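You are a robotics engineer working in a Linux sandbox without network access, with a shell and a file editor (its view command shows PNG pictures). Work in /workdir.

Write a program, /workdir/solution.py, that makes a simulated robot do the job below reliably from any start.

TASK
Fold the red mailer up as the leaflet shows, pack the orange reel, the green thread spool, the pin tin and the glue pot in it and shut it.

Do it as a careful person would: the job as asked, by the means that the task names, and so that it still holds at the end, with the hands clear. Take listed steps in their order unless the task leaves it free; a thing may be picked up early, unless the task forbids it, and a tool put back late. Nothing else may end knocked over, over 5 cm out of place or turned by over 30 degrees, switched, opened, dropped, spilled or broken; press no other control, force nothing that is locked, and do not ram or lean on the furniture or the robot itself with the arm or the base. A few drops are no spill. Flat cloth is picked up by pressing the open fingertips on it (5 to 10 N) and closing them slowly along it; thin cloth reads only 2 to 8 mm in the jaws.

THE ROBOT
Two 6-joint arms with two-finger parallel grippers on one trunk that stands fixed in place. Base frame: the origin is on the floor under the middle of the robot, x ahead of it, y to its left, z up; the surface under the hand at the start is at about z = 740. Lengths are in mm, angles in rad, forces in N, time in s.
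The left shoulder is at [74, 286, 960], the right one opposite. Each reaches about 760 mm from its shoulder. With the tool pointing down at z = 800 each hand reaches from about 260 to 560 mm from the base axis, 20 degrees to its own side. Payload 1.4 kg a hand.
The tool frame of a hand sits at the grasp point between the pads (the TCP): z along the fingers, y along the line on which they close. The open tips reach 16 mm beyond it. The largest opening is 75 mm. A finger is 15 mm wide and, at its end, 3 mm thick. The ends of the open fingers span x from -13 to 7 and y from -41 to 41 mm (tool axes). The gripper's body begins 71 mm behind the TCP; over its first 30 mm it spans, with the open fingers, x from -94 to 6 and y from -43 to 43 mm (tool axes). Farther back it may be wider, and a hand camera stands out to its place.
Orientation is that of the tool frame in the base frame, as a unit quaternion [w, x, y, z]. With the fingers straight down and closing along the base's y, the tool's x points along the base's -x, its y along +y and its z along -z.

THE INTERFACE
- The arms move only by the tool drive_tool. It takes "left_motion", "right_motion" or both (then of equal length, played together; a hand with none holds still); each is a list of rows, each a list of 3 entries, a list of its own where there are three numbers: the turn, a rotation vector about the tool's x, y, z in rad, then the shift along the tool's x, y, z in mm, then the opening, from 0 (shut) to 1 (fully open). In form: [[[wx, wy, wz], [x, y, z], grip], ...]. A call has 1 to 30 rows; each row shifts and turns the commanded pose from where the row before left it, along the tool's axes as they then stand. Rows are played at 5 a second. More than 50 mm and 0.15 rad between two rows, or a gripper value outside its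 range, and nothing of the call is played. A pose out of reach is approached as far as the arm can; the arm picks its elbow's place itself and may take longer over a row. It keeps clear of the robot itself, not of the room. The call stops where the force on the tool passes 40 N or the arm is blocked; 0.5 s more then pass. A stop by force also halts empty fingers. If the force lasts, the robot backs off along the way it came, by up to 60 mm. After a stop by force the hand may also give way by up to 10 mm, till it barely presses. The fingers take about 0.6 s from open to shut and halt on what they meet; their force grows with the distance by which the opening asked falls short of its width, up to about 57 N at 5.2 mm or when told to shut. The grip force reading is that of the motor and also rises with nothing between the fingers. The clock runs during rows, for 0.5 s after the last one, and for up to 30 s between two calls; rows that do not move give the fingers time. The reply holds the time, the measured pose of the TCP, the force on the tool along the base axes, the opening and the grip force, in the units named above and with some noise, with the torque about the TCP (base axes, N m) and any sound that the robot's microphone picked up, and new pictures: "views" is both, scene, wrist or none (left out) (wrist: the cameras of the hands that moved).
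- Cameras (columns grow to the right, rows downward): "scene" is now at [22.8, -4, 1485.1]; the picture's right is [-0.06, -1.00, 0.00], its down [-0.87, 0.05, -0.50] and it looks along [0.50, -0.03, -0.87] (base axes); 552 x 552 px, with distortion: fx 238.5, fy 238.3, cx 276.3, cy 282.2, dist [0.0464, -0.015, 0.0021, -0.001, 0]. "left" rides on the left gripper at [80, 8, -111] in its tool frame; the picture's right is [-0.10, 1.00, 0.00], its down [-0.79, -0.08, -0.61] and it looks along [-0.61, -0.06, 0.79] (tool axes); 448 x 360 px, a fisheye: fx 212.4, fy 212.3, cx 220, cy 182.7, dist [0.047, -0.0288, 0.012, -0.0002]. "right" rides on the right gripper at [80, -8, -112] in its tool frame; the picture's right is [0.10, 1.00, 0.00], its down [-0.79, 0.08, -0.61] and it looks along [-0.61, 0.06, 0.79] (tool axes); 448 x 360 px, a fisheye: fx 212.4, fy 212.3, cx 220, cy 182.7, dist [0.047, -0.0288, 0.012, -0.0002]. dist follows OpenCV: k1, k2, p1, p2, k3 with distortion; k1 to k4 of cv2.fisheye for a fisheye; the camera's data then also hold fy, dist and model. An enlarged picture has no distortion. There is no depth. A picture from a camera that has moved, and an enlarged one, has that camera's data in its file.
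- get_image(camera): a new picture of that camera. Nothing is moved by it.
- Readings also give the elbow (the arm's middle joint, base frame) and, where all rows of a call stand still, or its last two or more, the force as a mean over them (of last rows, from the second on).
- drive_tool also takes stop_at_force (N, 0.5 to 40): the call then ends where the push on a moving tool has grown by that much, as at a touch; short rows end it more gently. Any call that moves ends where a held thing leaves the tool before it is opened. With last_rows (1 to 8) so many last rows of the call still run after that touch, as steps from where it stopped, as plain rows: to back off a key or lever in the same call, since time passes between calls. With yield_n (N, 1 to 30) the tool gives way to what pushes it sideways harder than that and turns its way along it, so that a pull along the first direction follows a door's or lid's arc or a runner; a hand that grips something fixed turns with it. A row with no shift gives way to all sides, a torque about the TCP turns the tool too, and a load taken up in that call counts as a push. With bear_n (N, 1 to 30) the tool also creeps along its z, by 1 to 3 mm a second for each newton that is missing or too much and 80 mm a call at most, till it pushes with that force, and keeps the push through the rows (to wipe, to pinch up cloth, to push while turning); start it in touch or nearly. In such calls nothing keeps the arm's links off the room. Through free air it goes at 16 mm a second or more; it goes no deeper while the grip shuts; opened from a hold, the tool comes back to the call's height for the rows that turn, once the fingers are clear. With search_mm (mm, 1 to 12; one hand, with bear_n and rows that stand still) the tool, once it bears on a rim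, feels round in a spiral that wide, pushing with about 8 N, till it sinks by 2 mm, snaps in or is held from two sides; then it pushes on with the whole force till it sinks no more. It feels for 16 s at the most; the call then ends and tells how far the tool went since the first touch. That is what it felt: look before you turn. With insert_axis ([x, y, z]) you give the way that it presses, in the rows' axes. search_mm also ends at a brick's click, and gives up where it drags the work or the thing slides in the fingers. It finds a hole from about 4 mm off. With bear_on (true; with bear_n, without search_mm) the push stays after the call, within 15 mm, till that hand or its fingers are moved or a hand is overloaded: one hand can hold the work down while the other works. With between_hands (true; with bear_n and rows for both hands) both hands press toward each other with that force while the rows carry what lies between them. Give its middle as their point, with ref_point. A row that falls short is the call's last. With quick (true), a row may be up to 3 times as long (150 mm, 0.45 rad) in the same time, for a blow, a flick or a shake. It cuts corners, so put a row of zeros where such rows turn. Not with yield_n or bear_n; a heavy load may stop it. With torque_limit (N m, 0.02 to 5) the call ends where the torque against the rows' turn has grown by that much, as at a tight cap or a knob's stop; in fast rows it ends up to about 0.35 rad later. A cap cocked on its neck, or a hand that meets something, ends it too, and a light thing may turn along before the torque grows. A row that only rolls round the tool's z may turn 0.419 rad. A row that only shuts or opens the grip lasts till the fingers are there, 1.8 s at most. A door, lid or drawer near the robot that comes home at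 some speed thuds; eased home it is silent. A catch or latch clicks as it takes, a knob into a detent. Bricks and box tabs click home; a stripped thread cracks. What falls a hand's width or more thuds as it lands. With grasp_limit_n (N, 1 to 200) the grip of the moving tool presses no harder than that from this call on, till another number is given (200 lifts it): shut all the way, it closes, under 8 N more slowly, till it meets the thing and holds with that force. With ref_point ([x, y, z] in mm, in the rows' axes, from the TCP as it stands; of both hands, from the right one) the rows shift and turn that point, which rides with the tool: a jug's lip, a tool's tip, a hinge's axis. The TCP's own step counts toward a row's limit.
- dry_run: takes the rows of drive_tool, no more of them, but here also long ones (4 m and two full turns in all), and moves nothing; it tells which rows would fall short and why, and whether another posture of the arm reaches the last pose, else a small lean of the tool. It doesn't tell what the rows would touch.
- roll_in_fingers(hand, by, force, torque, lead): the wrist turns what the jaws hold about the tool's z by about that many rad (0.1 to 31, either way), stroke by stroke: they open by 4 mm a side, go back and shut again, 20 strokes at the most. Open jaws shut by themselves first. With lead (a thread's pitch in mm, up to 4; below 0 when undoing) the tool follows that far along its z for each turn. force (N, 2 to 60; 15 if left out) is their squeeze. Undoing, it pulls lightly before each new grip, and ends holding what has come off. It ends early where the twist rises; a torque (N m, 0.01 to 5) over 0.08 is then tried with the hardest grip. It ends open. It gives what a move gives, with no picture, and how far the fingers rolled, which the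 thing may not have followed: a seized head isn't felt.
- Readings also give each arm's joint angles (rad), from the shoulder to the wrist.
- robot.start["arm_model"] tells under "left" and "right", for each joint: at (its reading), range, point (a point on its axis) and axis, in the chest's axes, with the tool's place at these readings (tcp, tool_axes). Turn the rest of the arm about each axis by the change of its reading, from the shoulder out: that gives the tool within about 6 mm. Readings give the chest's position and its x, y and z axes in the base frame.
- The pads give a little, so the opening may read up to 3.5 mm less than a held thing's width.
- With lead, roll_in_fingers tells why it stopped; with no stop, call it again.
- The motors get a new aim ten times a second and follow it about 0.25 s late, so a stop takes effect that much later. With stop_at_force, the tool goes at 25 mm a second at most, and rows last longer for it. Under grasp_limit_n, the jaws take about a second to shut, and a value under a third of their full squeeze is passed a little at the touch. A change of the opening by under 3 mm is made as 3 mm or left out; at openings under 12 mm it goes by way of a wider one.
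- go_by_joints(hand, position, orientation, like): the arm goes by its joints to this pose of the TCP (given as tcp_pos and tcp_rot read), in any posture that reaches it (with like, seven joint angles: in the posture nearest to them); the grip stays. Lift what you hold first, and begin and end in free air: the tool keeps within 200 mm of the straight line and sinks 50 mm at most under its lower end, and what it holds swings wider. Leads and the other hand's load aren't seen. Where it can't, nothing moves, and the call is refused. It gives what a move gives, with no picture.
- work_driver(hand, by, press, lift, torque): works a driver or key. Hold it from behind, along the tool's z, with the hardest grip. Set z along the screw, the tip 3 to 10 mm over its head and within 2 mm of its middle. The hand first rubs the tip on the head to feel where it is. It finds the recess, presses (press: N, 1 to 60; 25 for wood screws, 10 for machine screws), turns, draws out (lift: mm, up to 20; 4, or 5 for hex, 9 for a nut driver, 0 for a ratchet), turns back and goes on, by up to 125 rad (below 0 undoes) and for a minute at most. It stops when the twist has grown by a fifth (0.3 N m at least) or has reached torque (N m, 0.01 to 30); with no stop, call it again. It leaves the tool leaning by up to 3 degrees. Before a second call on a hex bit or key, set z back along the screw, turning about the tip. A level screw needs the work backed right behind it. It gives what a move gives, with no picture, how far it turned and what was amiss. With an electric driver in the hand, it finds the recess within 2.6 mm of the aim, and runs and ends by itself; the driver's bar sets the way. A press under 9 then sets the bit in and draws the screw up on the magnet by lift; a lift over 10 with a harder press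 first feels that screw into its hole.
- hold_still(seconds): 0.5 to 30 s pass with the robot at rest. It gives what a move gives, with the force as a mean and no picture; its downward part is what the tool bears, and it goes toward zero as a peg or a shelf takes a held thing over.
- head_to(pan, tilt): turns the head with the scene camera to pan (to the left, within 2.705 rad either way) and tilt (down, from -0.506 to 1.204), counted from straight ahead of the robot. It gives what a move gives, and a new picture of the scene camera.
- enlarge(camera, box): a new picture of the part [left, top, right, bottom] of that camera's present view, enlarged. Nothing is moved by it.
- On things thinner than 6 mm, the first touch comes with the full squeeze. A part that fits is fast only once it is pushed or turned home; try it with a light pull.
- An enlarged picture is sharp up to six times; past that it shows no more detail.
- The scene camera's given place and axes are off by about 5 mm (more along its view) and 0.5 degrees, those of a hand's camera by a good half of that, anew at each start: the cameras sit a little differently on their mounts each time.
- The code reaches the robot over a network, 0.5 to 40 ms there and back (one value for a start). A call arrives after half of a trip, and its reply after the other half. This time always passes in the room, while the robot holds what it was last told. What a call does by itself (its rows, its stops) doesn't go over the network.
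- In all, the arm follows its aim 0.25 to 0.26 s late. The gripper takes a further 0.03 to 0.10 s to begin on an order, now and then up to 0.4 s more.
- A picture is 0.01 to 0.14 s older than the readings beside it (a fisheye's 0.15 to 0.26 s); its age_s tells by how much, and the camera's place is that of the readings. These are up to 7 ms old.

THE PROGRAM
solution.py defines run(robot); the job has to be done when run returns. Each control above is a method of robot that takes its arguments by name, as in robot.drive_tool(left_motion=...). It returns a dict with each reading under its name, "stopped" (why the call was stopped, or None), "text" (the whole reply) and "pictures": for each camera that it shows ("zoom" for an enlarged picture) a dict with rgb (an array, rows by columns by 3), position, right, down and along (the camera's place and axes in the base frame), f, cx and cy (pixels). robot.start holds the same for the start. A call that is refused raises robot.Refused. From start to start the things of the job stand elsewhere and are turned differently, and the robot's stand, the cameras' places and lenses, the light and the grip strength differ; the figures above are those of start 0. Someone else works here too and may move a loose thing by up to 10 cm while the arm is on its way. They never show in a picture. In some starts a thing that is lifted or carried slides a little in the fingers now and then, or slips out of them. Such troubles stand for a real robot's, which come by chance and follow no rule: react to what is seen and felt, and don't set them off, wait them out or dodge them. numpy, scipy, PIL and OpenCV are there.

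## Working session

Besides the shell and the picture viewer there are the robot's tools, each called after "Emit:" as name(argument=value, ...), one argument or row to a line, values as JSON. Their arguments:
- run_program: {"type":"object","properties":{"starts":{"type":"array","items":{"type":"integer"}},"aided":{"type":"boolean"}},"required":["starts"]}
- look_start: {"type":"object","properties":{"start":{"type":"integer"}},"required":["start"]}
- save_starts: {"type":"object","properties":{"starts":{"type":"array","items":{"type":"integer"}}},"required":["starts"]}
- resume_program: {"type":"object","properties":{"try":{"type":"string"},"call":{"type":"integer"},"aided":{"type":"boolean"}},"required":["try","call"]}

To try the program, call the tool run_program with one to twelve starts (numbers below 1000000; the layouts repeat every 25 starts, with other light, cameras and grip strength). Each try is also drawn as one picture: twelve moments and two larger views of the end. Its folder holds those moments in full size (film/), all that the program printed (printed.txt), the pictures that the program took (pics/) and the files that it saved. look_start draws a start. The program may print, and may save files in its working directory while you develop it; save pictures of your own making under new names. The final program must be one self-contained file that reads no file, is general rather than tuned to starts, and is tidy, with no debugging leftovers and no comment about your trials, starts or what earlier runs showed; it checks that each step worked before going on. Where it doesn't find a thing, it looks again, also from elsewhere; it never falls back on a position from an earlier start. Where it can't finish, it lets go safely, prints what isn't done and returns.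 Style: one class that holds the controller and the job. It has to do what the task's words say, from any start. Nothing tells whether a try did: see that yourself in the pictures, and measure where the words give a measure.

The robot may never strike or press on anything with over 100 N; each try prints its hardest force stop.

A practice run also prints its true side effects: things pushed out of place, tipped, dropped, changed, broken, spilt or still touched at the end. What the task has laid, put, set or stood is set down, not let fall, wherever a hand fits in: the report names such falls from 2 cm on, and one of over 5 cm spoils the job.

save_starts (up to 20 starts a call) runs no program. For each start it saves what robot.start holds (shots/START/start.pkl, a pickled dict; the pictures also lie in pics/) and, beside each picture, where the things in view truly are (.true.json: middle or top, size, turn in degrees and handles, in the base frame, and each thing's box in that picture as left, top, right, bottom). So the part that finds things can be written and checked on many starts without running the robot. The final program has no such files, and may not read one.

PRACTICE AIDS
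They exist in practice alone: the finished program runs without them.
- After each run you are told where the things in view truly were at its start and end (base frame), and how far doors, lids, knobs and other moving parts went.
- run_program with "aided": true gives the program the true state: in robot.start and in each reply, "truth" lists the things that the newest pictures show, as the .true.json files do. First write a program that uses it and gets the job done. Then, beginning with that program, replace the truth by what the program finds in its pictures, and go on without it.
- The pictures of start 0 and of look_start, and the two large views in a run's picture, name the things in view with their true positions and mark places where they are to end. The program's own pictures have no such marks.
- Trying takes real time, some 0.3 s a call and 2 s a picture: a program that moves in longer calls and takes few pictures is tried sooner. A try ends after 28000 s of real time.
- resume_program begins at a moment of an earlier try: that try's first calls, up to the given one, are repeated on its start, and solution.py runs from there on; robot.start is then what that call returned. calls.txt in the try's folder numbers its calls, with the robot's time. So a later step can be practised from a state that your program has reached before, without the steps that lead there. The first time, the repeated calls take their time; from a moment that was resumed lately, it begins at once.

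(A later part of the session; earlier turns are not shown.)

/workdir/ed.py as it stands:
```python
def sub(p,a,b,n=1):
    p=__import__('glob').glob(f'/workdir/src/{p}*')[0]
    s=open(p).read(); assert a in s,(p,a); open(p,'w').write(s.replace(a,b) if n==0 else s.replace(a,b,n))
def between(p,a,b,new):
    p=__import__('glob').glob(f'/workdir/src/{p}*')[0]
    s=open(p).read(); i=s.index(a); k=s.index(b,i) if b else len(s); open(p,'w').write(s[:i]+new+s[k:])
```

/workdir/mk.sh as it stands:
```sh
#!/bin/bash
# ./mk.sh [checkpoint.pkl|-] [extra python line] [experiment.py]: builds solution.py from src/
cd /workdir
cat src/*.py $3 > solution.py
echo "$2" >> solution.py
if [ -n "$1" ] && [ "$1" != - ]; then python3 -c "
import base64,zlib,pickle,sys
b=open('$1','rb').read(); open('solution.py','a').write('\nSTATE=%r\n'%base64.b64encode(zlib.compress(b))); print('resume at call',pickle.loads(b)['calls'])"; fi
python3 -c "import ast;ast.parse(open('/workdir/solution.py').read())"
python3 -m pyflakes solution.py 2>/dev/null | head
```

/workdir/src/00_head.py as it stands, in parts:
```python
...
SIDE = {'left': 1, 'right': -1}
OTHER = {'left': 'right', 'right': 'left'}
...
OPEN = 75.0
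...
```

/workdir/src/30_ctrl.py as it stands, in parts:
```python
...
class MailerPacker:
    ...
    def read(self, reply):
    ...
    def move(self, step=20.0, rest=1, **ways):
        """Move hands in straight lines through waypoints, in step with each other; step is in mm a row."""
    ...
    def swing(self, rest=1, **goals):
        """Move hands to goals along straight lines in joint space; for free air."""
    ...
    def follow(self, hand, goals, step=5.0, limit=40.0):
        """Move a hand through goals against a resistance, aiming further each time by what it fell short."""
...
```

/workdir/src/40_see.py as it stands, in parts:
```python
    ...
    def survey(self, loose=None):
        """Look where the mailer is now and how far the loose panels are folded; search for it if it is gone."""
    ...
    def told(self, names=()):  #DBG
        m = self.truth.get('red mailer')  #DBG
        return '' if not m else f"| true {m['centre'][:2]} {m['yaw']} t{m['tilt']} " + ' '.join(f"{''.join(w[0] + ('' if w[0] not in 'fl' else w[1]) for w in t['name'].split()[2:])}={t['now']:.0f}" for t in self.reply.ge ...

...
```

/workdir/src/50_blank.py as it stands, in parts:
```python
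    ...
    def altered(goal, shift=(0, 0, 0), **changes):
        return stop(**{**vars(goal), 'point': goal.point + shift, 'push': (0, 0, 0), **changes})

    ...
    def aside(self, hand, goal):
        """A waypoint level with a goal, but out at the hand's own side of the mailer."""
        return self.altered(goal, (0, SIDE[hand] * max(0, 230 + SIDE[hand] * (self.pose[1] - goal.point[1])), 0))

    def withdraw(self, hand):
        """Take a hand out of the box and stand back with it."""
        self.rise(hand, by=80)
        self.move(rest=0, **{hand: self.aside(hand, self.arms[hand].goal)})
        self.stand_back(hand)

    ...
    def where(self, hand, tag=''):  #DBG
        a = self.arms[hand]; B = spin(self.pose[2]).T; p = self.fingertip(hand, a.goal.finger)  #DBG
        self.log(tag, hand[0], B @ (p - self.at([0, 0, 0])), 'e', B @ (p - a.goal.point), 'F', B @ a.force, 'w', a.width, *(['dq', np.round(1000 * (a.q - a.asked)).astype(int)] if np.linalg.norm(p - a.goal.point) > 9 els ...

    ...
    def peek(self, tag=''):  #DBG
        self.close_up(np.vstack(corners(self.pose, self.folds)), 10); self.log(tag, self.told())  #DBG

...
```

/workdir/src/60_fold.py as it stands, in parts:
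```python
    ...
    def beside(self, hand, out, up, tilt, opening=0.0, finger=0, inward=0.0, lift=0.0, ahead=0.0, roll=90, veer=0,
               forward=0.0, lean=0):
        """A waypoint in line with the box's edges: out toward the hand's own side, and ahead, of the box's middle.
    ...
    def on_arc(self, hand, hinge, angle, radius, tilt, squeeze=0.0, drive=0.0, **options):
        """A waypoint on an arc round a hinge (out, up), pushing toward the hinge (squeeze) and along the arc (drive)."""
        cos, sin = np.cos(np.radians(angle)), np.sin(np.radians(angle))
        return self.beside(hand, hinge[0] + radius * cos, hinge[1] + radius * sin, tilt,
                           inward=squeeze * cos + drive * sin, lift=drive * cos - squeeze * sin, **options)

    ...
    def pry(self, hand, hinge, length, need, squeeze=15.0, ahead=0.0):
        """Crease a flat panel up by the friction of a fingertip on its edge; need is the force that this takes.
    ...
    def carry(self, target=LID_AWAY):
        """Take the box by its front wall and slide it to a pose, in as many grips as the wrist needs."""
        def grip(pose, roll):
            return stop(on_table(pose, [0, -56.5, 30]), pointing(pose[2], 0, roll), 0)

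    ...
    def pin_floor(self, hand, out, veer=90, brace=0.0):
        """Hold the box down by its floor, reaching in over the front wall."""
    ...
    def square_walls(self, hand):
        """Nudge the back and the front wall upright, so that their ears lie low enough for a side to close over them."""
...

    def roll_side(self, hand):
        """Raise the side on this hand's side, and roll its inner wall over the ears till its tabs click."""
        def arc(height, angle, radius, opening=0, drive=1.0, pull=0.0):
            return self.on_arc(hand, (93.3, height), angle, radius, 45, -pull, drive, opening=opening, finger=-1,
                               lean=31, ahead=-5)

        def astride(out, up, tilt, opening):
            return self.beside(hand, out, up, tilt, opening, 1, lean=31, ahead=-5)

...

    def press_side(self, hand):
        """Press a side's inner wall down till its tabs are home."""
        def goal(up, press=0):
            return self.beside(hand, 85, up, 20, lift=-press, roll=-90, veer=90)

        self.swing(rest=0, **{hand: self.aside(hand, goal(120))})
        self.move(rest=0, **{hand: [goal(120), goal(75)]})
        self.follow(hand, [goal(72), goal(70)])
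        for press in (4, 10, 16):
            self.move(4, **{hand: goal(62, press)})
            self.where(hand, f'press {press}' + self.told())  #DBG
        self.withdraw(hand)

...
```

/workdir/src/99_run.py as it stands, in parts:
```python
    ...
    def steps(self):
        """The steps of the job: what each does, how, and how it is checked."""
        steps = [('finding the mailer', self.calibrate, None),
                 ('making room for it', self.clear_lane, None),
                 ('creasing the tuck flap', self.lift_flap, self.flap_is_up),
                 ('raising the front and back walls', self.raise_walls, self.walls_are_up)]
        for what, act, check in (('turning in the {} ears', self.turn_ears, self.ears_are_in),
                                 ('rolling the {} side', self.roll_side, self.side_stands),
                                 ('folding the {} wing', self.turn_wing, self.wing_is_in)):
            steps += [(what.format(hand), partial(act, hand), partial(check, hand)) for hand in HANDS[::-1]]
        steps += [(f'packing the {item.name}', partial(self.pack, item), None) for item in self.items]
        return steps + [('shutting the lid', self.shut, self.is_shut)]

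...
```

```bash
cd /workdir && cat > /tmp/e4.py <<'EOF'
exec(open('/workdir/ed.py').read())
between('60', "    def roll_side(self, hand):", "    def press_side(self, hand):", '''    def astride(self, hand, out, up, tilt, opening):
        """A waypoint for the outer of two fingers that straddle a side."""
        return self.beside(hand, out, up, tilt, opening, 1, lean=31, ahead=-5)

    def roll_over(self, hand):
        """Raise the side on this hand's side, fold its inner wall over the ears and end astride it."""
        def arc(height, angle, radius, opening=0, drive=1.0, pull=0.0):
            return self.on_arc(hand, (93.3, height), angle, radius, 45, -pull, drive, opening=opening, finger=-1,
                               lean=31, ahead=-5)

        self.pin_floor(OTHER[hand], 36, 82, 3)
        if min(self.folds['front'], self.folds['back']) < 87:
            self.square_walls(hand)
        self.pry(hand, 159, 58, 2.5, 10)
        self.peek()  #DBG
        self.move(10, rest=0, **{hand: [arc(2, 10, 150, drive=0), arc(2, 2, 140, drive=0)]})
        self.move(6, **{hand: [arc(2, 3, 112, drive=0), arc(2, 18, 102), arc(2, 38, 96), arc(2, 58, 91),
                               arc(2, 78, 88, 30), arc(2, 92, 88, 66)]})
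        self.where(hand, 'up'); self.peek()  #DBG
        self.follow(hand, [arc(60, angle, radius, 66, 3.5, 1.5) for angle, radius in
                           ((108, 32), (125, 35), (143, 39), (161, 43), (178, 46))])
        self.where(hand, 'over' + self.told())  #DBG
        self.move(4, **{hand: [self.astride(hand, *way) for way in ((95, 17, 32, 56), (95, 14, 22, 46), (96, 12, 15, 39))]})
        self.where(hand, 'astride'); self.peek()  #DBG
        self.withdraw(OTHER[hand])

    def pinch_side(self, hand):
        """Pinch a side's two walls together, lightly enough for the inner one to slide down into its slots."""
        self.move(4, **{hand: self.astride(hand, 104, 10, -7, 36)})
        for opening in (29, 23, 18):
            self.grip(hand, opening)
            self.where(hand, f'pinch {self.reply[hand + "_gripper_force"]} ' + self.told())  #DBG
        for squeeze, press in ((6, 0), (7, 4), (5, 6), (10, 8), (7, 8), (14, 10)):
            self.move(4, **{hand: self.astride(hand, 97, 12, -7, 15)})
            self.grip(hand, 0, grasp_limit_n=squeeze)
            self.where(hand, f'pinch {self.reply[hand + "_gripper_force"]} ' + self.told())  #DBG
            if press and 'click' not in self.heard:
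                self.move(3, **{hand: self.altered(self.arms[hand].goal, (0, 0, -4), push=(0, 0, -press))})
                self.where(hand, f'pinch {self.reply[hand + "_gripper_force"]} ' + self.told())  #DBG
            self.grip(hand, 15, grasp_limit_n=200)
            if 'click' in self.heard:
                break
        self.grip(hand, 34 if 'click' in self.heard else OPEN)
        self.withdraw(hand)

    def roll_side(self, hand):
        """Roll up the side on this hand's side, till its tabs click into the floor."""
        side = -SIDE[hand]
        self.carry()
        self.heard = ''
        if self.folds['outer', side] < 78:
            self.roll_over(hand)
        else:
            self.swing(rest=0, **{hand: self.aside(hand, self.astride(hand, 108, 85, -7, 44))})
            self.move(12, **{hand: [self.astride(hand, 108, up, -7, 44) for up in (85, 30)]})
        self.pinch_side(hand)
        self.folds.update({(name, side): 90 for name in ('outer', 'top', 'inner')})
        if self.side_stands(hand):
            self.press_side(hand)

    def side_stands(self, hand):
        side = -SIDE[hand]
        self.survey({(name, side): 45 for name in ('outer', 'top', 'inner')})
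        if self.folds['outer', side] < 78:
            return False
        self.folds.update({(name, side): 90 for name in ('outer', 'top', 'inner', 'front ear', 'back ear')},
                          front=90, back=90)
        return True

    def side_is_fast(self, hand):
        return 'click' in self.heard and self.side_stands(hand)

''')
sub('99', "self.roll_side, self.side_stands", "self.roll_side, self.side_is_fast")
EOF
python3 /tmp/e4.py; ./mk.sh
```

```text
(no output)
```

Emit:
run_program(
  starts=[101,102,105,106,109,111,114,116,117,118,121,123],
  aided=true,
)

```text
start 101: the program ran to its end; ended at 1423 s after 811 calls; force stops 0; side effects: none; picture: runs/079_start101/film.png
truly, at the start (base frame, mm): red mailer middle [479.0, -229.0, 741.0], turned -32.0 degrees; orange reel middle [315.0, -1.0, 748.0], turned -70.0 degrees; red mailer inside top [481.0, -226.0, 743.0], turned -32.0 degrees; green thread spool middle [376.0, 106.0, 753.0], turned -172.0 degrees; pin tin middle [357.0, -501.0, 748.0], turned 108.0 degrees; glue pot middle [519.0, -448.0, 753.0], turned 169.0 degrees; red mailer left inner wall middle [319.0, -129.0, 741.0], turned to 0.0 degrees (shut 90.0, open 0.0); red mailer left wall top middle [347.0, -147.0, 741.0], turned to 0.0 degrees (shut 90.0, open 0.0); red mailer left front ear middle [336.0, -240.0, 741.0], turned to -0.0 degrees (shut 90.0, open 0.0); red mailer left outer wall middle [374.0, -164.0, 741.0], turned to -0.0 degrees (shut 90.0, open 0.0); red mailer left back ear middle [426.0, -97.0, 741.0], turned to 0.0 degrees (shut 90.0, open 0.0); red mailer front wall middle [433.0, -302.0, 741.0], turned to 0.0 degrees (shut 90.0, open 0.0); red mailer left lid wing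 middle [482.0, -29.0, 741.0], turned to 0.0 degrees (shut 90.0, open 0.0); red mailer back wall middle [524.0, -156.0, 741.0], turned to -0.0 degrees (shut 90.0, open 0.0); red mailer right front ear middle [531.0, -362.0, 741.0], turned to -0.0 degrees (shut 90.0, open 0.0); red mailer lid middle [569.0, -85.0, 741.0], turned to -0.0 degrees (shut 90.0, open 0.0)
truly, at the end (base frame, mm): red mailer middle [411.0, -9.0, 741.0], turned -87.0 degrees; green thread spool middle [399.0, 11.0, 756.0], turned -153.0 degrees
truly, parts that move: red mailer left inner wall turns from 90 (shut) to 0 (open) degrees: 0 at the start, -0.4 to 108.4 on the way, 91.3 at the end; red mailer left wall top turns from 90 (shut) to 0 (open) degrees: 0 at the start, -0.1 to 99.3 on the way, 88 at the end; red mailer left front ear turns from 90 (shut) to 0 (open) degrees: -0 at the start, -43.6 to 165.1 on the way, 89.5 at the end; red mailer left outer wall turns from 90 (shut) to 0 (open) degrees: -0 at the start, -0 to 90.5 on the way, 89.5 at the end; red mailer left back ear turns from 90 (shut) to 0 (open) degrees: 0 at the start, -18.4 to 154.1 on the way, 89.5 at the end; red mailer front wall turns from 90 (shut) to 0 (open) degrees: 0 at the start, 0 to 152.9 on the way, 89.2 at the end; red mailer left lid wing turns from 90 (shut) to 0 (open) degrees: 0 at the start, 0 to 171.4 on the way, 91.5 at the end; red mailer back wall turns from 90 (shut) to 0 (open) degrees: -0 at the start, -0 to 144.8 on the way, 91.2 at the end
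The mailer is folded, packed and shut.

start 102: the program ran to its end; ended at 1264 s after 715 calls; force stops 0; side effects: none; picture: runs/079_start102/film.png
truly, at the start (base frame, mm): red mailer middle [475.0, -39.0, 741.0], turned 80.0 degrees; orange reel middle [267.0, 203.0, 748.0], turned -173.0 degrees; red mailer inside top [471.0, -38.0, 743.0], turned 80.0 degrees; green thread spool middle [379.0, 257.0, 753.0], turned 112.0 degrees; pin tin middle [363.0, -286.0, 748.0], turned 83.0 degrees; glue pot middle [577.0, -236.0, 753.0], turned 164.0 degrees; red mailer left back ear middle [372.0, -137.0, 741.0], turned to 0.0 degrees (shut 90.0, open 0.0); red mailer left lid wing middle [288.0, -111.0, 741.0], turned to 0.0 degrees (shut 90.0, open 0.0); red mailer left wall top middle [448.0, -193.0, 741.0], turned to 0.0 degrees (shut 90.0, open 0.0); red mailer left inner wall middle [442.0, -224.0, 741.0], turned to 0.0 degrees (shut 90.0, open 0.0); red mailer left outer wall middle [454.0, -160.0, 741.0], turned to -0.0 degrees (shut 90.0, open 0.0); red mailer right lid wing middle [324.0, 93.0, 741.0], turned to 0.0 degrees (shut 90.0, open 0.0); red mailer right back ear middle [412.0, 89.0, 741.0], turned to 0.0 degrees (shut 90.0, open 0.0); red mailer back wall middle [390.0, -24.0, 741.0], turned to -0.0 degrees (shut 90.0, open 0.0); red mailer lid middle [307.0, -9.0, 741.0], turned to -0.0 degrees (shut 90.0, open 0.0); red mailer left front ear middle [539.0, -167.0, 741.0], turned to -0.0 degrees (shut 90.0, open 0.0)
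truly, at the end (base frame, mm): red mailer middle [404.0, -3.0, 741.0], turned -88.0 degrees; green thread spool middle [390.0, 21.0, 756.0], turned 130.0 degrees
truly, parts that move: red mailer left back ear turns from 90 (shut) to 0 (open) degrees: 0 at the start, -39.1 to 160.9 on the way, 89.5 at the end; red mailer left lid wing turns from 90 (shut) to 0 (open) degrees: 0 at the start, 0 to 170.5 on the way, 92.1 at the end; red mailer left wall top turns from 90 (shut) to 0 (open) degrees: 0 at the start, 0 to 99.3 on the way, 88.4 at the end; red mailer left inner wall turns from 90 (shut) to 0 (open) degrees: 0 at the start, -0.1 to 108.8 on the way, 90.9 at the end; red mailer left outer wall turns from 90 (shut) to 0 (open) degrees: -0 at the start, -0 to 90.4 on the way, 89.5 at the end; red mailer right lid wing turns from 90 (shut) to 0 (open) degrees: 0 at the start, 0 to 172 on the way, 93.1 at the end; red mailer right back ear turns from 90 (shut) to 0 (open) degrees: 0 at the start, -39.1 to 164.4 on the way, 89.5 at the end; red mailer back wall turns from 90 (shut) to 0 (open) degrees: -0 at the start, -0 to 151.7 on the way, 91.2 at the end
The mailer is folded, packed and shut.

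start 105: the program ran to its end; ended at 807 s after 465 calls; force stops 0; side effects: none; picture: runs/079_start105/film.png
truly, at the start (base frame, mm): red mailer middle [426.0, 31.0, 741.0], turned -86.0 degrees; orange reel middle [574.0, 229.0, 748.0], turned -153.0 degrees; red mailer inside top [430.0, 32.0, 743.0], turned -86.0 degrees; green thread spool middle [437.0, 371.0, 753.0], turned 53.0 degrees; pin tin middle [378.0, -299.0, 748.0], turned 17.0 degrees; glue pot middle [532.0, -209.0, 753.0], turned -68.0 degrees; red mailer left front ear middle [333.0, 139.0, 741.0], turned to -0.0 degrees (shut 90.0, open 0.0); red mailer front wall middle [340.0, 25.0, 741.0], turned to 0.0 degrees (shut 90.0, open 0.0); red mailer left outer wall middle [416.0, 154.0, 741.0], turned to -0.0 degrees (shut 90.0, open 0.0); red mailer left wall top middle [414.0, 187.0, 741.0], turned to 0.0 degrees (shut 90.0, open 0.0); red mailer right front ear middle [350.0, -90.0, 741.0], turned to -0.0 degrees (shut 90.0, open 0.0); red mailer left inner wall middle [411.0, 219.0, 741.0], turned to 0.0 degrees (shut 90.0, open 0.0); red mailer right outer wall middle [435.0, -91.0, 741.0], turned to -0.0 degrees (shut 90.0, open 0.0); red mailer right wall top middle [437.0, -124.0, 741.0], turned to 0.0 degrees (shut 90.0, open 0.0); red mailer right inner wall middle [440.0, -156.0, 741.0], turned to 0.0 degrees (shut 90.0, open 0.0); red mailer left back ear middle [501.0, 152.0, 741.0], turned to 0.0 degrees (shut 90.0, open 0.0)
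truly, at the end (base frame, mm): red mailer middle [441.0, 0.0, 741.0], turned -98.0 degrees; orange reel middle [543.0, 359.0, 748.0], turned -139.0 degrees; red mailer inside top [445.0, -1.0, 743.0], turned -98.0 degrees; green thread spool middle [437.0, 371.0, 753.0], turned 53.0 degrees; pin tin middle [409.0, -403.0, 748.0], turned -91.0 degrees; glue pot middle [514.0, -403.0, 753.0], turned -83.0 degrees; red mailer right inner wall middle [416.0, -187.0, 742.0], turned to 0.0 degrees (shut 90.0, open 0.0); red mailer left inner wall middle [466.0, 186.0, 742.0], turned to -0.1 degrees (shut 90.0, open 0.0); red mailer right wall top middle [421.0, -155.0, 742.0], turned to 0.1 degrees (shut 90.0, open 0.0)
truly, parts that move: red mailer left front ear turns from 90 (shut) to 0 (open) degrees: -0 at the start, -32.5 to 165.2 on the way, 88.3 at the end; red mailer front wall turns from 90 (shut) to 0 (open) degrees: 0 at the start, 0 to 150 on the way, 71.7 at the end; red mailer left outer wall turns from 90 (shut) to 0 (open) degrees: -0 at the start, -0 to 0.9 on the way, 0.2 at the end; red mailer left wall top turns from 90 (shut) to 0 (open) degrees: 0 at the start, -0.1 to 0.2 on the way, 0.1 at the end; red mailer right front ear turns from 90 (shut) to 0 (open) degrees: -0 at the start, -32.5 to 164.7 on the way, 88.7 at the end; red mailer left inner wall turns from 90 (shut) to 0 (open) degrees: 0 at the start, -0.1 to 0 on the way, -0.1 at the end; red mailer right outer wall turns from 90 (shut) to 0 (open) degrees: -0 at the start, -0.2 to 0.9 on the way, 0.1 at the end; red mailer right wall top turns from 90 (shut) to 0 (open) degrees: 0 at the start, -0.7 to 7.5 on the way, 0.1 at the end
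Setback: the mailer has moved
Setback: the mailer has moved
Setback: the mailer has moved
Not done: rolling the right side, rolling the left side, folding the right wing, folding the left wing, packing the pin tin, packing the orange reel, packing the glue pot, packing the green thread spool, shutting the lid

start 106: the program ran to its end; ended at 1330 s after 747 calls; force stops 0; side effects: none; picture: runs/079_start106/film.png
truly, at the start (base frame, mm): red mailer middle [417.0, 49.0, 741.0], turned -95.0 degrees; orange reel middle [315.0, 293.0, 748.0], turned -19.0 degrees; red mailer inside top [421.0, 48.0, 743.0], turned -95.0 degrees; green thread spool middle [551.0, 243.0, 753.0], turned 107.0 degrees; pin tin middle [341.0, -292.0, 748.0], turned 142.0 degrees; glue pot middle [575.0, -150.0, 753.0], turned 16.0 degrees; red mailer left front ear middle [343.0, 171.0, 741.0], turned to -0.0 degrees (shut 90.0, open 0.0); red mailer right front ear middle [323.0, -58.0, 741.0], turned to -0.0 degrees (shut 90.0, open 0.0); red mailer front wall middle [332.0, 56.0, 741.0], turned to 0.0 degrees (shut 90.0, open 0.0); red mailer right wall top middle [403.0, -106.0, 741.0], turned to 0.0 degrees (shut 90.0, open 0.0); red mailer right inner wall middle [401.0, -139.0, 741.0], turned to 0.0 degrees (shut 90.0, open 0.0); red mailer left outer wall middle [428.0, 171.0, 741.0], turned to -0.0 degrees (shut 90.0, open 0.0); red mailer right outer wall middle [406.0, -74.0, 741.0], turned to -0.0 degrees (shut 90.0, open 0.0); red mailer left wall top middle [431.0, 204.0, 741.0], turned to 0.0 degrees (shut 90.0, open 0.0); red mailer left inner wall middle [434.0, 236.0, 741.0], turned to 0.0 degrees (shut 90.0, open 0.0); red mailer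 left back ear middle [512.0, 156.0, 741.0], turned to 0.0 degrees (shut 90.0, open 0.0)
truly, at the end (base frame, mm): red mailer middle [403.0, -1.0, 741.0], turned -88.0 degrees; green thread spool middle [387.0, 17.0, 756.0], turned 105.0 degrees
truly, parts that move: red mailer left front ear turns from 90 (shut) to 0 (open) degrees: -0 at the start, -42.3 to 165.5 on the way, 89.5 at the end; red mailer right front ear turns from 90 (shut) to 0 (open) degrees: -0 at the start, -42.3 to 164.3 on the way, 89.5 at the end; red mailer front wall turns from 90 (shut) to 0 (open) degrees: 0 at the start, 0 to 152 on the way, 89.1 at the end; red mailer right wall top turns from 90 (shut) to 0 (open) degrees: 0 at the start, -0.6 to 98 on the way, 89.4 at the end; red mailer right inner wall turns from 90 (shut) to 0 (open) degrees: 0 at the start, -0.2 to 105.7 on the way, 89.9 at the end; red mailer left outer wall turns from 90 (shut) to 0 (open) degrees: -0 at the start, -0 to 90.4 on the way, 89.5 at the end; red mailer right outer wall turns from 90 (shut) to 0 (open) degrees: -0 at the start, -0 to 90.4 on the way, 89.5 at the end; red mailer left wall top turns from 90 (shut) to 0 (open) degrees: 0 at the start, -0.2 to 99.3 on the way, 90.6 at the end
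The mailer is folded, packed and shut.

start 109: the program ran to its end; ended at 1320 s after 762 calls; force stops 0; side effects: none; picture: runs/079_start109/film.png
truly, at the start (base frame, mm): red mailer middle [422.0, 54.0, 741.0], turned -94.0 degrees; orange reel middle [494.0, 340.0, 748.0], turned 14.0 degrees; red mailer inside top [426.0, 53.0, 743.0], turned -94.0 degrees; green thread spool middle [360.0, 349.0, 753.0], turned 1.0 degrees; pin tin middle [463.0, -319.0, 748.0], turned 98.0 degrees; glue pot middle [240.0, -205.0, 753.0], turned 94.0 degrees; red mailer left front ear middle [346.0, 174.0, 741.0], turned to -0.0 degrees (shut 90.0, open 0.0); red mailer left outer wall middle [431.0, 176.0, 741.0], turned to -0.0 degrees (shut 90.0, open 0.0); red mailer left wall top middle [434.0, 209.0, 741.0], turned to 0.0 degrees (shut 90.0, open 0.0); red mailer left inner wall middle [436.0, 241.0, 741.0], turned to 0.0 degrees (shut 90.0, open 0.0); red mailer front wall middle [336.0, 60.0, 741.0], turned to 0.0 degrees (shut 90.0, open 0.0); red mailer left back ear middle [515.0, 162.0, 741.0], turned to 0.0 degrees (shut 90.0, open 0.0); red mailer right front ear middle [329.0, -55.0, 741.0], turned to -0.0 degrees (shut 90.0, open 0.0); red mailer back wall middle [508.0, 47.0, 741.0], turned to -0.0 degrees (shut 90.0, open 0.0); red mailer right wall top middle [410.0, -102.0, 741.0], turned to 0.0 degrees (shut 90.0, open 0.0); red mailer right outer wall middle [413.0, -69.0, 741.0], turned to -0.0 degrees (shut 90.0, open 0.0)
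truly, at the end (base frame, mm): red mailer middle [412.0, 2.0, 741.0], turned -89.0 degrees; green thread spool middle [400.0, 21.0, 756.0], turned -59.0 degrees
truly, parts that move: red mailer left front ear turns from 90 (shut) to 0 (open) degrees: -0 at the start, -37 to 163.4 on the way, 89.5 at the end; red mailer left outer wall turns from 90 (shut) to 0 (open) degrees: -0 at the start, -0 to 90.4 on the way, 89.5 at the end; red mailer left wall top turns from 90 (shut) to 0 (open) degrees: 0 at the start, -0.1 to 99.4 on the way, 87.3 at the end; red mailer left inner wall turns from 90 (shut) to 0 (open) degrees: 0 at the start, 0 to 108.3 on the way, 92 at the end; red mailer front wall turns from 90 (shut) to 0 (open) degrees: 0 at the start, 0 to 151.1 on the way, 89.2 at the end; red mailer left back ear turns from 90 (shut) to 0 (open) degrees: 0 at the start, -24 to 158.7 on the way, 89.5 at the end; red mailer right front ear turns from 90 (shut) to 0 (open) degrees: -0 at the start, -37 to 163.8 on the way, 89.5 at the end; red mailer back wall turns from 90 (shut) to 0 (open) degrees: -0 at the start, -0.1 to 147 on the way, 91.2 at the end
The mailer is folded, packed and shut.

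start 111: the program ran to its end; ended at 1421 s after 810 calls; force stops 0; side effects: none; picture: runs/079_start111/film.png
truly, at the start (base frame, mm): red mailer middle [396.0, -145.0, 741.0], turned -81.0 degrees; orange reel middle [459.0, 253.0, 748.0], turned 139.0 degrees; red mailer inside top [400.0, -144.0, 743.0], turned -81.0 degrees; green thread spool middle [539.0, 73.0, 753.0], turned -165.0 degrees; pin tin middle [489.0, -415.0, 748.0], turned 164.0 degrees; glue pot middle [708.0, -226.0, 753.0], turned -157.0 degrees; red mailer front wall middle [311.0, -159.0, 741.0], turned to 0.0 degrees (shut 90.0, open 0.0); red mailer right front ear middle [331.0, -272.0, 741.0], turned to -0.0 degrees (shut 90.0, open 0.0); red mailer left front ear middle [293.0, -45.0, 741.0], turned to -0.0 degrees (shut 90.0, open 0.0); red mailer right outer wall middle [416.0, -266.0, 741.0], turned to -0.0 degrees (shut 90.0, open 0.0); red mailer left outer wall middle [376.0, -23.0, 741.0], turned to -0.0 degrees (shut 90.0, open 0.0); red mailer right wall top middle [421.0, -298.0, 741.0], turned to 0.0 degrees (shut 90.0, open 0.0); red mailer back wall middle [481.0, -131.0, 741.0], turned to -0.0 degrees (shut 90.0, open 0.0); red mailer left wall top middle [370.0, 9.0, 741.0], turned to 0.0 degrees (shut 90.0, open 0.0); red mailer right inner wall middle [426.0, -330.0, 741.0], turned to 0.0 degrees (shut 90.0, open 0.0); red mailer right back ear middle [498.0, -244.0, 741.0], turned to 0.0 degrees (shut 90.0, open 0.0)
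truly, at the end (base frame, mm): red mailer middle [404.0, -8.0, 741.0], turned -87.0 degrees; green thread spool middle [387.0, 10.0, 756.0], turned -135.0 degrees
truly, parts that move: red mailer front wall turns from 90 (shut) to 0 (open) degrees: 0 at the start, 0 to 153 on the way, 89.2 at the end; red mailer right front ear turns from 90 (shut) to 0 (open) degrees: -0 at the start, -43.6 to 166.2 on the way, 89.5 at the end; red mailer left front ear turns from 90 (shut) to 0 (open) degrees: -0 at the start, -43.6 to 165.6 on the way, 89.5 at the end; red mailer right outer wall turns from 90 (shut) to 0 (open) degrees: -0 at the start, -0 to 90.4 on the way, 89.5 at the end; red mailer left outer wall turns from 90 (shut) to 0 (open) degrees: -0 at the start, -0 to 90.4 on the way, 89.5 at the end; red mailer right wall top turns from 90 (shut) to 0 (open) degrees: 0 at the start, -0.4 to 98.7 on the way, 88.1 at the end; red mailer back wall turns from 90 (shut) to 0 (open) degrees: -0 at the start, -0 to 148.7 on the way, 91.2 at the end; red mailer left wall top turns from 90 (shut) to 0 (open) degrees: 0 at the start, -0.2 to 98.2 on the way, 88.3 at the end
Setback: the blank does not come into place
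The mailer is folded, packed and shut.

start 114: the program ran to its end; ended at 297 s after 211 calls; force stops 0; side effects: none; picture: runs/079_start114/film.png
truly, at the start (base frame, mm): red mailer middle [386.0, -66.0, 741.0], turned -84.0 degrees; orange reel middle [506.0, 219.0, 748.0], turned -11.0 degrees; red mailer inside top [390.0, -66.0, 743.0], turned -84.0 degrees; green thread spool middle [349.0, 288.0, 753.0], turned -95.0 degrees; pin tin middle [556.0, -287.0, 748.0], turned -102.0 degrees; glue pot middle [337.0, -383.0, 753.0], turned -166.0 degrees; red mailer right front ear middle [314.0, -189.0, 741.0], turned to -0.0 degrees (shut 90.0, open 0.0); red mailer right wall top middle [402.0, -221.0, 741.0], turned to 0.0 degrees (shut 90.0, open 0.0); red mailer right outer wall middle [399.0, -188.0, 741.0], turned to -0.0 degrees (shut 90.0, open 0.0); red mailer right inner wall middle [406.0, -253.0, 741.0], turned to 0.0 degrees (shut 90.0, open 0.0); red mailer front wall middle [301.0, -75.0, 741.0], turned to 0.0 degrees (shut 90.0, open 0.0); red mailer right back ear middle [482.0, -171.0, 741.0], turned to 0.0 degrees (shut 90.0, open 0.0); red mailer left inner wall middle [366.0, 121.0, 741.0], turned to 0.0 degrees (shut 90.0, open 0.0); red mailer left wall top middle [369.0, 89.0, 741.0], turned to 0.0 degrees (shut 90.0, open 0.0); red mailer left front ear middle [289.0, 39.0, 741.0], turned to -0.0 degrees (shut 90.0, open 0.0); red mailer left outer wall middle [373.0, 56.0, 741.0], turned to -0.0 degrees (shut 90.0, open 0.0)
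truly, at the end (base frame, mm): red mailer middle [390.0, 16.0, 742.0], turned -174.0 degrees; orange reel middle [514.0, 359.0, 748.0], turned 4.0 degrees; red mailer inside top [390.0, 12.0, 743.0], turned -174.0 degrees; green thread spool middle [410.0, 345.0, 753.0], turned -50.0 degrees; pin tin middle [512.0, -413.0, 748.0], turned -88.0 degrees; glue pot middle [406.0, -401.0, 753.0], turned -107.0 degrees; red mailer tuck flap middle [416.0, -234.0, 742.0], turned to 0.0 degrees (shut 90.0, open 0.0); red mailer right lid wing middle [305.0, -165.0, 742.0], turned to 0.1 degrees (shut 90.0, open 0.0); red mailer lid middle [408.0, -154.0, 741.0], turned to 0.0 degrees (shut 90.0, open 0.0)
truly, parts that move: red mailer right front ear turns from 90 (shut) to 0 (open) degrees: -0 at the start, -0 to -0 on the way, 0 at the end; red mailer right wall top turns from 90 (shut) to 0 (open) degrees: 0 at the start, 0 to 0 on the way, 0 at the end; red mailer right outer wall turns from 90 (shut) to 0 (open) degrees: -0 at the start, -0 to -0 on the way, -0 at the end; red mailer right inner wall turns from 90 (shut) to 0 (open) degrees: 0 at the start, 0 to 0 on the way, 0 at the end; red mailer front wall turns from 90 (shut) to 0 (open) degrees: 0 at the start, 0 to 0.1 on the way, -0 at the end; red mailer right back ear turns from 90 (shut) to 0 (open) degrees: 0 at the start, 0 to 0 on the way, 0 at the end; red mailer left inner wall turns from 90 (shut) to 0 (open) degrees: 0 at the start, 0 to 0 on the way, 0 at the end; red mailer left wall top turns from 90 (shut) to 0 (open) degrees: 0 at the start, 0 to 0.1 on the way, 0 at the end
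Setback: the blank does not come into place
Setback: the blank does not come into place
Setback: the blank does not come into place
Setback: the blank does not come into place
Not done: creasing the tuck flap, raising the front and back walls, turning in the right ears, turning in the left ears, rolling the right side, rolling the left side, folding the right wing, folding the left wing, packing the pin tin, packing the orange reel, packing the glue pot, packing the green thread spool, shutting the lid

start 116: the program ran to its end; ended at 1238 s after 709 calls; force stops 0; side effects: none; picture: runs/079_start116/film.png
truly, at the start (base frame, mm): red mailer middle [407.0, 78.0, 741.0], turned -111.0 degrees; orange reel middle [297.0, 398.0, 748.0], turned 172.0 degrees; red mailer inside top [411.0, 77.0, 743.0], turned -111.0 degrees; green thread spool middle [435.0, 336.0, 753.0], turned 124.0 degrees; pin tin middle [534.0, -257.0, 748.0], turned -82.0 degrees; glue pot middle [448.0, -187.0, 753.0], turned -139.0 degrees; red mailer right inner wall middle [340.0, -97.0, 741.0], turned to 0.0 degrees (shut 90.0, open 0.0); red mailer right wall top middle [351.0, -67.0, 741.0], turned to 0.0 degrees (shut 90.0, open 0.0); red mailer right outer wall middle [363.0, -37.0, 741.0], turned to -0.0 degrees (shut 90.0, open 0.0); red mailer right front ear middle [287.0, 1.0, 741.0], turned to -0.0 degrees (shut 90.0, open 0.0); red mailer right back ear middle [445.0, -59.0, 741.0], turned to 0.0 degrees (shut 90.0, open 0.0); red mailer left front ear middle [369.0, 216.0, 741.0], turned to -0.0 degrees (shut 90.0, open 0.0); red mailer front wall middle [327.0, 109.0, 741.0], turned to 0.0 degrees (shut 90.0, open 0.0); red mailer right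 lid wing middle [530.0, -80.0, 741.0], turned to 0.0 degrees (shut 90.0, open 0.0); red mailer back wall middle [487.0, 48.0, 741.0], turned to -0.0 degrees (shut 90.0, open 0.0); red mailer left outer wall middle [451.0, 193.0, 741.0], turned to -0.0 degrees (shut 90.0, open 0.0)
truly, at the end (base frame, mm): red mailer middle [410.0, -12.0, 741.0], turned -90.0 degrees; green thread spool middle [397.0, 7.0, 756.0], turned 122.0 degrees
truly, parts that move: red mailer right inner wall turns from 90 (shut) to 0 (open) degrees: 0 at the start, -0.9 to 110.4 on the way, 90.4 at the end; red mailer right wall top turns from 90 (shut) to 0 (open) degrees: 0 at the start, -0.2 to 98 on the way, 88.9 at the end; red mailer right outer wall turns from 90 (shut) to 0 (open) degrees: -0 at the start, -0 to 90.5 on the way, 89.5 at the end; red mailer right front ear turns from 90 (shut) to 0 (open) degrees: -0 at the start, -51.3 to 162.9 on the way, 89.5 at the end; red mailer right back ear turns from 90 (shut) to 0 (open) degrees: 0 at the start, -26 to 158.1 on the way, 89.5 at the end; red mailer left front ear turns from 90 (shut) to 0 (open) degrees: -0 at the start, -51.3 to 166.4 on the way, 89.5 at the end; red mailer front wall turns from 90 (shut) to 0 (open) degrees: 0 at the start, 0 to 153.8 on the way, 89.1 at the end; red mailer right lid wing turns from 90 (shut) to 0 (open) degrees: 0 at the start, 0 to 172 on the way, 92.4 at the end
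Setback: the grip missed the pin tin
The mailer is folded, packed and shut.

start 117: the program ran to its end; ended at 1238 s after 712 calls; force stops 0; side effects: none; picture: runs/079_start117/film.png
truly, at the start (base frame, mm): red mailer middle [452.0, -166.0, 741.0], turned -95.0 degrees; orange reel middle [600.0, 36.0, 748.0], turned -41.0 degrees; red mailer inside top [456.0, -166.0, 743.0], turned -95.0 degrees; green thread spool middle [654.0, 167.0, 753.0], turned -153.0 degrees; pin tin middle [576.0, -361.0, 748.0], turned -97.0 degrees; glue pot middle [476.0, -450.0, 753.0], turned -54.0 degrees; red mailer right front ear middle [358.0, -273.0, 741.0], turned to -0.0 degrees (shut 90.0, open 0.0); red mailer front wall middle [366.0, -159.0, 741.0], turned to 0.0 degrees (shut 90.0, open 0.0); red mailer right outer wall middle [442.0, -288.0, 741.0], turned to -0.0 degrees (shut 90.0, open 0.0); red mailer right wall top middle [439.0, -321.0, 741.0], turned to 0.0 degrees (shut 90.0, open 0.0); red mailer right inner wall middle [437.0, -353.0, 741.0], turned to 0.0 degrees (shut 90.0, open 0.0); red mailer right back ear middle [527.0, -287.0, 741.0], turned to 0.0 degrees (shut 90.0, open 0.0); red mailer left front ear middle [376.0, -44.0, 741.0], turned to -0.0 degrees (shut 90.0, open 0.0); red mailer back wall middle [538.0, -172.0, 741.0], turned to -0.0 degrees (shut 90.0, open 0.0); red mailer left outer wall middle [461.0, -43.0, 741.0], turned to -0.0 degrees (shut 90.0, open 0.0); red mailer left wall top middle [464.0, -10.0, 741.0], turned to 0.0 degrees (shut 90.0, open 0.0)
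truly, at the end (base frame, mm): red mailer middle [412.0, -8.0, 741.0], turned -85.0 degrees; green thread spool middle [399.0, 8.0, 756.0], turned -165.0 degrees
truly, parts that move: red mailer right front ear turns from 90 (shut) to 0 (open) degrees: -0 at the start, -55.5 to 165 on the way, 89.5 at the end; red mailer front wall turns from 90 (shut) to 0 (open) degrees: 0 at the start, 0 to 155.3 on the way, 89.2 at the end; red mailer right outer wall turns from 90 (shut) to 0 (open) degrees: -0 at the start, -0 to 90.5 on the way, 89.5 at the end; red mailer right wall top turns from 90 (shut) to 0 (open) degrees: 0 at the start, -0.1 to 98.2 on the way, 88.2 at the end; red mailer right inner wall turns from 90 (shut) to 0 (open) degrees: 0 at the start, -0.7 to 111 on the way, 91.1 at the end; red mailer right back ear turns from 90 (shut) to 0 (open) degrees: 0 at the start, -29.3 to 162.9 on the way, 89.5 at the end; red mailer left front ear turns from 90 (shut) to 0 (open) degrees: -0 at the start, -55.5 to 166.4 on the way, 89.5 at the end; red mailer back wall turns from 90 (shut) to 0 (open) degrees: -0 at the start, -0 to 149 on the way, 91.2 at the end
The mailer is folded, packed and shut.

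start 118: the program ran to its end; ended at 854 s after 507 calls; force stops 1, the hardest at 40 N; side effects: none; picture: runs/079_start118/film.png
truly, at the start (base frame, mm): red mailer middle [498.0, -161.0, 741.0], turned 66.0 degrees; orange reel middle [488.0, 201.0, 748.0], turned -167.0 degrees; red mailer inside top [495.0, -159.0, 743.0], turned 66.0 degrees; green thread spool middle [523.0, 111.0, 753.0], turned -72.0 degrees; pin tin middle [413.0, -429.0, 748.0], turned 74.0 degrees; glue pot middle [701.0, -281.0, 753.0], turned -92.0 degrees; red mailer left lid wing middle [300.0, -185.0, 741.0], turned to 0.0 degrees (shut 90.0, open 0.0); red mailer left back ear middle [374.0, -231.0, 741.0], turned to 0.0 degrees (shut 90.0, open 0.0); red mailer left wall top middle [434.0, -303.0, 741.0], turned to 0.0 degrees (shut 90.0, open 0.0); red mailer left outer wall middle [448.0, -273.0, 741.0], turned to -0.0 degrees (shut 90.0, open 0.0); red mailer left inner wall middle [421.0, -332.0, 741.0], turned to 0.0 degrees (shut 90.0, open 0.0); red mailer lid middle [343.0, -91.0, 741.0], turned to -0.0 degrees (shut 90.0, open 0.0); red mailer back wall middle [420.0, -125.0, 741.0], turned to -0.0 degrees (shut 90.0, open 0.0); red mailer tuck flap middle [269.0, -58.0, 741.0], turned to -0.0 degrees (shut 90.0, open 0.0); red mailer left front ear middle [528.0, -300.0, 741.0], turned to -0.0 degrees (shut 90.0, open 0.0); red mailer right lid wing middle [385.0, 4.0, 741.0], turned to 0.0 degrees (shut 90.0, open 0.0)
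truly, at the end (base frame, mm): red mailer middle [393.0, -82.0, 741.0], turned -107.0 degrees; orange reel middle [407.0, 356.0, 748.0], turned -153.0 degrees; red mailer inside top [397.0, -83.0, 743.0], turned -107.0 degrees; green thread spool middle [515.0, 346.0, 753.0], turned -56.0 degrees; pin tin middle [413.0, -429.0, 748.0], turned 74.0 degrees; glue pot middle [524.0, -435.0, 753.0], turned -83.0 degrees; red mailer right lid wing middle [419.0, -198.0, 856.0], turned to 1.3 degrees (shut 90.0, open 0.0); red mailer right wall top middle [367.0, -168.0, 801.0], turned to 89.1 degrees (shut 90.0, open 0.0); red mailer right outer wall middle [366.0, -171.0, 771.0], turned to 89.5 degrees (shut 90.0, open 0.0); red mailer right back ear middle [398.0, -178.0, 770.0], turned to 89.5 degrees (shut 90.0, open 0.0); red mailer right inner wall middle [368.0, -164.0, 772.0], turned to 90.2 degrees (shut 90.0, open 0.0); red mailer right front ear middle [337.0, -159.0, 769.0], turned to 89.5 degrees (shut 90.0, open 0.0); red mailer tuck flap middle [441.0, -97.0, 934.0], turned to 23.7 degrees (shut 90.0, open 0.0)
truly, parts that move: red mailer left lid wing turns from 90 (shut) to 0 (open) degrees: 0 at the start, 0 to 0.7 on the way, 0.7 at the end; red mailer left back ear turns from 90 (shut) to 0 (open) degrees: 0 at the start, -28.5 to 163 on the way, 89.5 at the end; red mailer left wall top turns from 90 (shut) to 0 (open) degrees: 0 at the start, 0 to 98.8 on the way, 77.8 at the end; red mailer left outer wall turns from 90 (shut) to 0 (open) degrees: -0 at the start, -0 to 90.4 on the way, 89.7 at the end; red mailer left inner wall turns from 90 (shut) to 0 (open) degrees: 0 at the start, -0.7 to 110.7 on the way, 101.4 at the end; red mailer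 lid turns from 90 (shut) to 0 (open) degrees: -0 at the start, -0 to 9.8 on the way, 0.4 at the end; red mailer back wall turns from 90 (shut) to 0 (open) degrees: -0 at the start, -0 to 148.8 on the way, 88.5 at the end; red mailer tuck flap turns from 90 (shut) to 0 (open) degrees: -0 at the start, -0 to 52.9 on the way, 23.7 at the end
Setback: stopped in row 2 (left hand): the force on the tool passed its limit at 40 N (the readings are from after the stop); the commanded pose is now the measured one
Setback: the mailer has moved
Setback: the mailer has moved
Setback: the box does not come into place
Not done: rolling the left side, folding the right wing, folding the left wing, packing the pin tin, packing the orange reel, packing the glue pot, packing the green thread spool, shutting the lid

start 121: the program ran to its end; ended at 1412 s after 799 calls; force stops 0; side effects: none; picture: runs/079_start121/film.png
truly, at the start (base frame, mm): red mailer middle [395.0, 3.0, 741.0], turned -121.0 degrees; orange reel middle [348.0, 242.0, 748.0], turned -162.0 degrees; red mailer inside top [398.0, 0.0, 743.0], turned -121.0 degrees; green thread spool middle [626.0, 182.0, 753.0], turned 173.0 degrees; pin tin middle [640.0, -233.0, 748.0], turned -152.0 degrees; glue pot middle [577.0, -407.0, 753.0], turned 153.0 degrees; red mailer front wall middle [321.0, 47.0, 741.0], turned to 0.0 degrees (shut 90.0, open 0.0); red mailer left front ear middle [382.0, 145.0, 741.0], turned to -0.0 degrees (shut 90.0, open 0.0); red mailer left outer wall middle [459.0, 107.0, 741.0], turned to -0.0 degrees (shut 90.0, open 0.0); red mailer left wall top middle [476.0, 136.0, 741.0], turned to 0.0 degrees (shut 90.0, open 0.0); red mailer right front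 ear middle [262.0, -51.0, 741.0], turned to -0.0 degrees (shut 90.0, open 0.0); red mailer left inner wall middle [493.0, 163.0, 741.0], turned to 0.0 degrees (shut 90.0, open 0.0); red mailer right outer wall middle [330.0, -102.0, 741.0], turned to -0.0 degrees (shut 90.0, open 0.0); red mailer back wall middle [468.0, -42.0, 741.0], turned to -0.0 degrees (shut 90.0, open 0.0); red mailer left back ear middle [527.0, 56.0, 741.0], turned to 0.0 degrees (shut 90.0, open 0.0); red mailer right wall top middle [313.0, -130.0, 741.0], turned to 0.0 degrees (shut 90.0, open 0.0)
truly, at the end (base frame, mm): red mailer middle [409.0, 0.0, 741.0], turned -87.0 degrees; green thread spool middle [391.0, 22.0, 756.0], turned -171.0 degrees
truly, parts that move: red mailer front wall turns from 90 (shut) to 0 (open) degrees: 0 at the start, 0 to 152.2 on the way, 89.2 at the end; red mailer left front ear turns from 90 (shut) to 0 (open) degrees: -0 at the start, -40.8 to 165.4 on the way, 89.5 at the end; red mailer left outer wall turns from 90 (shut) to 0 (open) degrees: -0 at the start, -0 to 90.4 on the way, 89.5 at the end; red mailer left wall top turns from 90 (shut) to 0 (open) degrees: 0 at the start, -0.1 to 98.6 on the way, 87.5 at the end; red mailer right front ear turns from 90 (shut) to 0 (open) degrees: -0 at the start, -40.8 to 164.1 on the way, 89.5 at the end; red mailer left inner wall turns from 90 (shut) to 0 (open) degrees: 0 at the start, -0.1 to 111.5 on the way, 91.8 at the end; red mailer right outer wall turns from 90 (shut) to 0 (open) degrees: -0 at the start, -0 to 90.5 on the way, 89.5 at the end; red mailer back wall turns from 90 (shut) to 0 (open) degrees: -0 at the start, -0 to 150.4 on the way, 91.2 at the end
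The mailer is folded, packed and shut.

start 123: the program ran to its end; ended at 512 s after 301 calls; force stops 0; side effects: none; picture: runs/079_start123/film.png
truly, at the start (base frame, mm): red mailer middle [438.0, -148.0, 741.0], turned -71.0 degrees; orange reel middle [340.0, 304.0, 748.0], turned 55.0 degrees; red mailer inside top [442.0, -146.0, 743.0], turned -71.0 degrees; green thread spool middle [448.0, 196.0, 753.0], turned 31.0 degrees; pin tin middle [453.0, -434.0, 748.0], turned -78.0 degrees; glue pot middle [672.0, -258.0, 753.0], turned 111.0 degrees; red mailer front wall middle [357.0, -175.0, 741.0], turned to 0.0 degrees (shut 90.0, open 0.0); red mailer right front ear middle [395.0, -284.0, 741.0], turned to -0.0 degrees (shut 90.0, open 0.0); red mailer left front ear middle [321.0, -66.0, 741.0], turned to -0.0 degrees (shut 90.0, open 0.0); red mailer right outer wall middle [477.0, -264.0, 741.0], turned to -0.0 degrees (shut 90.0, open 0.0); red mailer left inner wall middle [377.0, 30.0, 741.0], turned to 0.0 degrees (shut 90.0, open 0.0); red mailer right wall top middle [488.0, -295.0, 741.0], turned to 0.0 degrees (shut 90.0, open 0.0); red mailer left outer wall middle [398.0, -31.0, 741.0], turned to -0.0 degrees (shut 90.0, open 0.0); red mailer left wall top middle [388.0, 0.0, 741.0], turned to 0.0 degrees (shut 90.0, open 0.0); red mailer back wall middle [519.0, -120.0, 741.0], turned to -0.0 degrees (shut 90.0, open 0.0); red mailer right inner wall middle [498.0, -326.0, 741.0], turned to 0.0 degrees (shut 90.0, open 0.0)
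truly, at the end (base frame, mm): red mailer middle [472.0, 231.0, 741.0], turned 131.0 degrees; orange reel middle [458.0, 428.0, 748.0], turned -178.0 degrees; red mailer inside top [469.0, 228.0, 743.0], turned 131.0 degrees; green thread spool middle [535.0, 360.0, 753.0], turned 61.0 degrees; pin tin middle [453.0, -434.0, 748.0], turned -78.0 degrees; glue pot middle [559.0, -423.0, 753.0], turned 111.0 degrees; red mailer right inner wall middle [350.0, 373.0, 742.0], turned to 0.0 degrees (shut 90.0, open 0.0); red mailer right wall top middle [371.0, 349.0, 742.0], turned to 0.0 degrees (shut 90.0, open 0.0); red mailer right outer wall middle [392.0, 324.0, 742.0], turned to 0.0 degrees (shut 90.0, open 0.0); red mailer right front ear middle [462.0, 373.0, 744.0], turned to -0.2 degrees (shut 90.0, open 0.0); red mailer right back ear middle [334.0, 263.0, 747.0], turned to 0.1 degrees (shut 90.0, open 0.0); red mailer right lid wing middle [277.0, 199.0, 764.0], turned to 0.1 degrees (shut 90.0, open 0.0); red mailer front wall middle [537.0, 286.0, 744.0], turned to 5.1 degrees (shut 90.0, open 0.0); red mailer back wall middle [407.0, 175.0, 747.0], turned to 11.2 degrees (shut 90.0, open 0.0); red mailer lid middle [345.0, 121.0, 764.0], turned to 0.2 degrees (shut 90.0, open 0.0)
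truly, parts that move: red mailer front wall turns from 90 (shut) to 0 (open) degrees: 0 at the start, 0 to 13.7 on the way, 5.1 at the end; red mailer right front ear turns from 90 (shut) to 0 (open) degrees: -0 at the start, -1.9 to 0.4 on the way, -0.2 at the end; red mailer left front ear turns from 90 (shut) to 0 (open) degrees: -0 at the start, -0 to 0.6 on the way, 0.6 at the end; red mailer right outer wall turns from 90 (shut) to 0 (open) degrees: -0 at the start, -0 to 0.2 on the way, 0 at the end; red mailer left inner wall turns from 90 (shut) to 0 (open) degrees: 0 at the start, 0 to 0.2 on the way, 0 at the end; red mailer right wall top turns from 90 (shut) to 0 (open) degrees: 0 at the start, 0 to 0 on the way, 0 at the end; red mailer left outer wall turns from 90 (shut) to 0 (open) degrees: -0 at the start, -0 to 1.2 on the way, 0.2 at the end; red mailer left wall top turns from 90 (shut) to 0 (open) degrees: 0 at the start, -0.2 to 0.1 on the way, -0.2 at the end
Setback: the grip missed the orange reel
Setback: the mailer has moved
Setback: the mailer has moved
Not done: raising the front and back walls, turning in the right ears, turning in the left ears, rolling the right side, rolling the left side, folding the right wing, folding the left wing, packing the pin tin, packing the orange reel, packing the glue pot, packing the green thread spool, shutting the lid
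```

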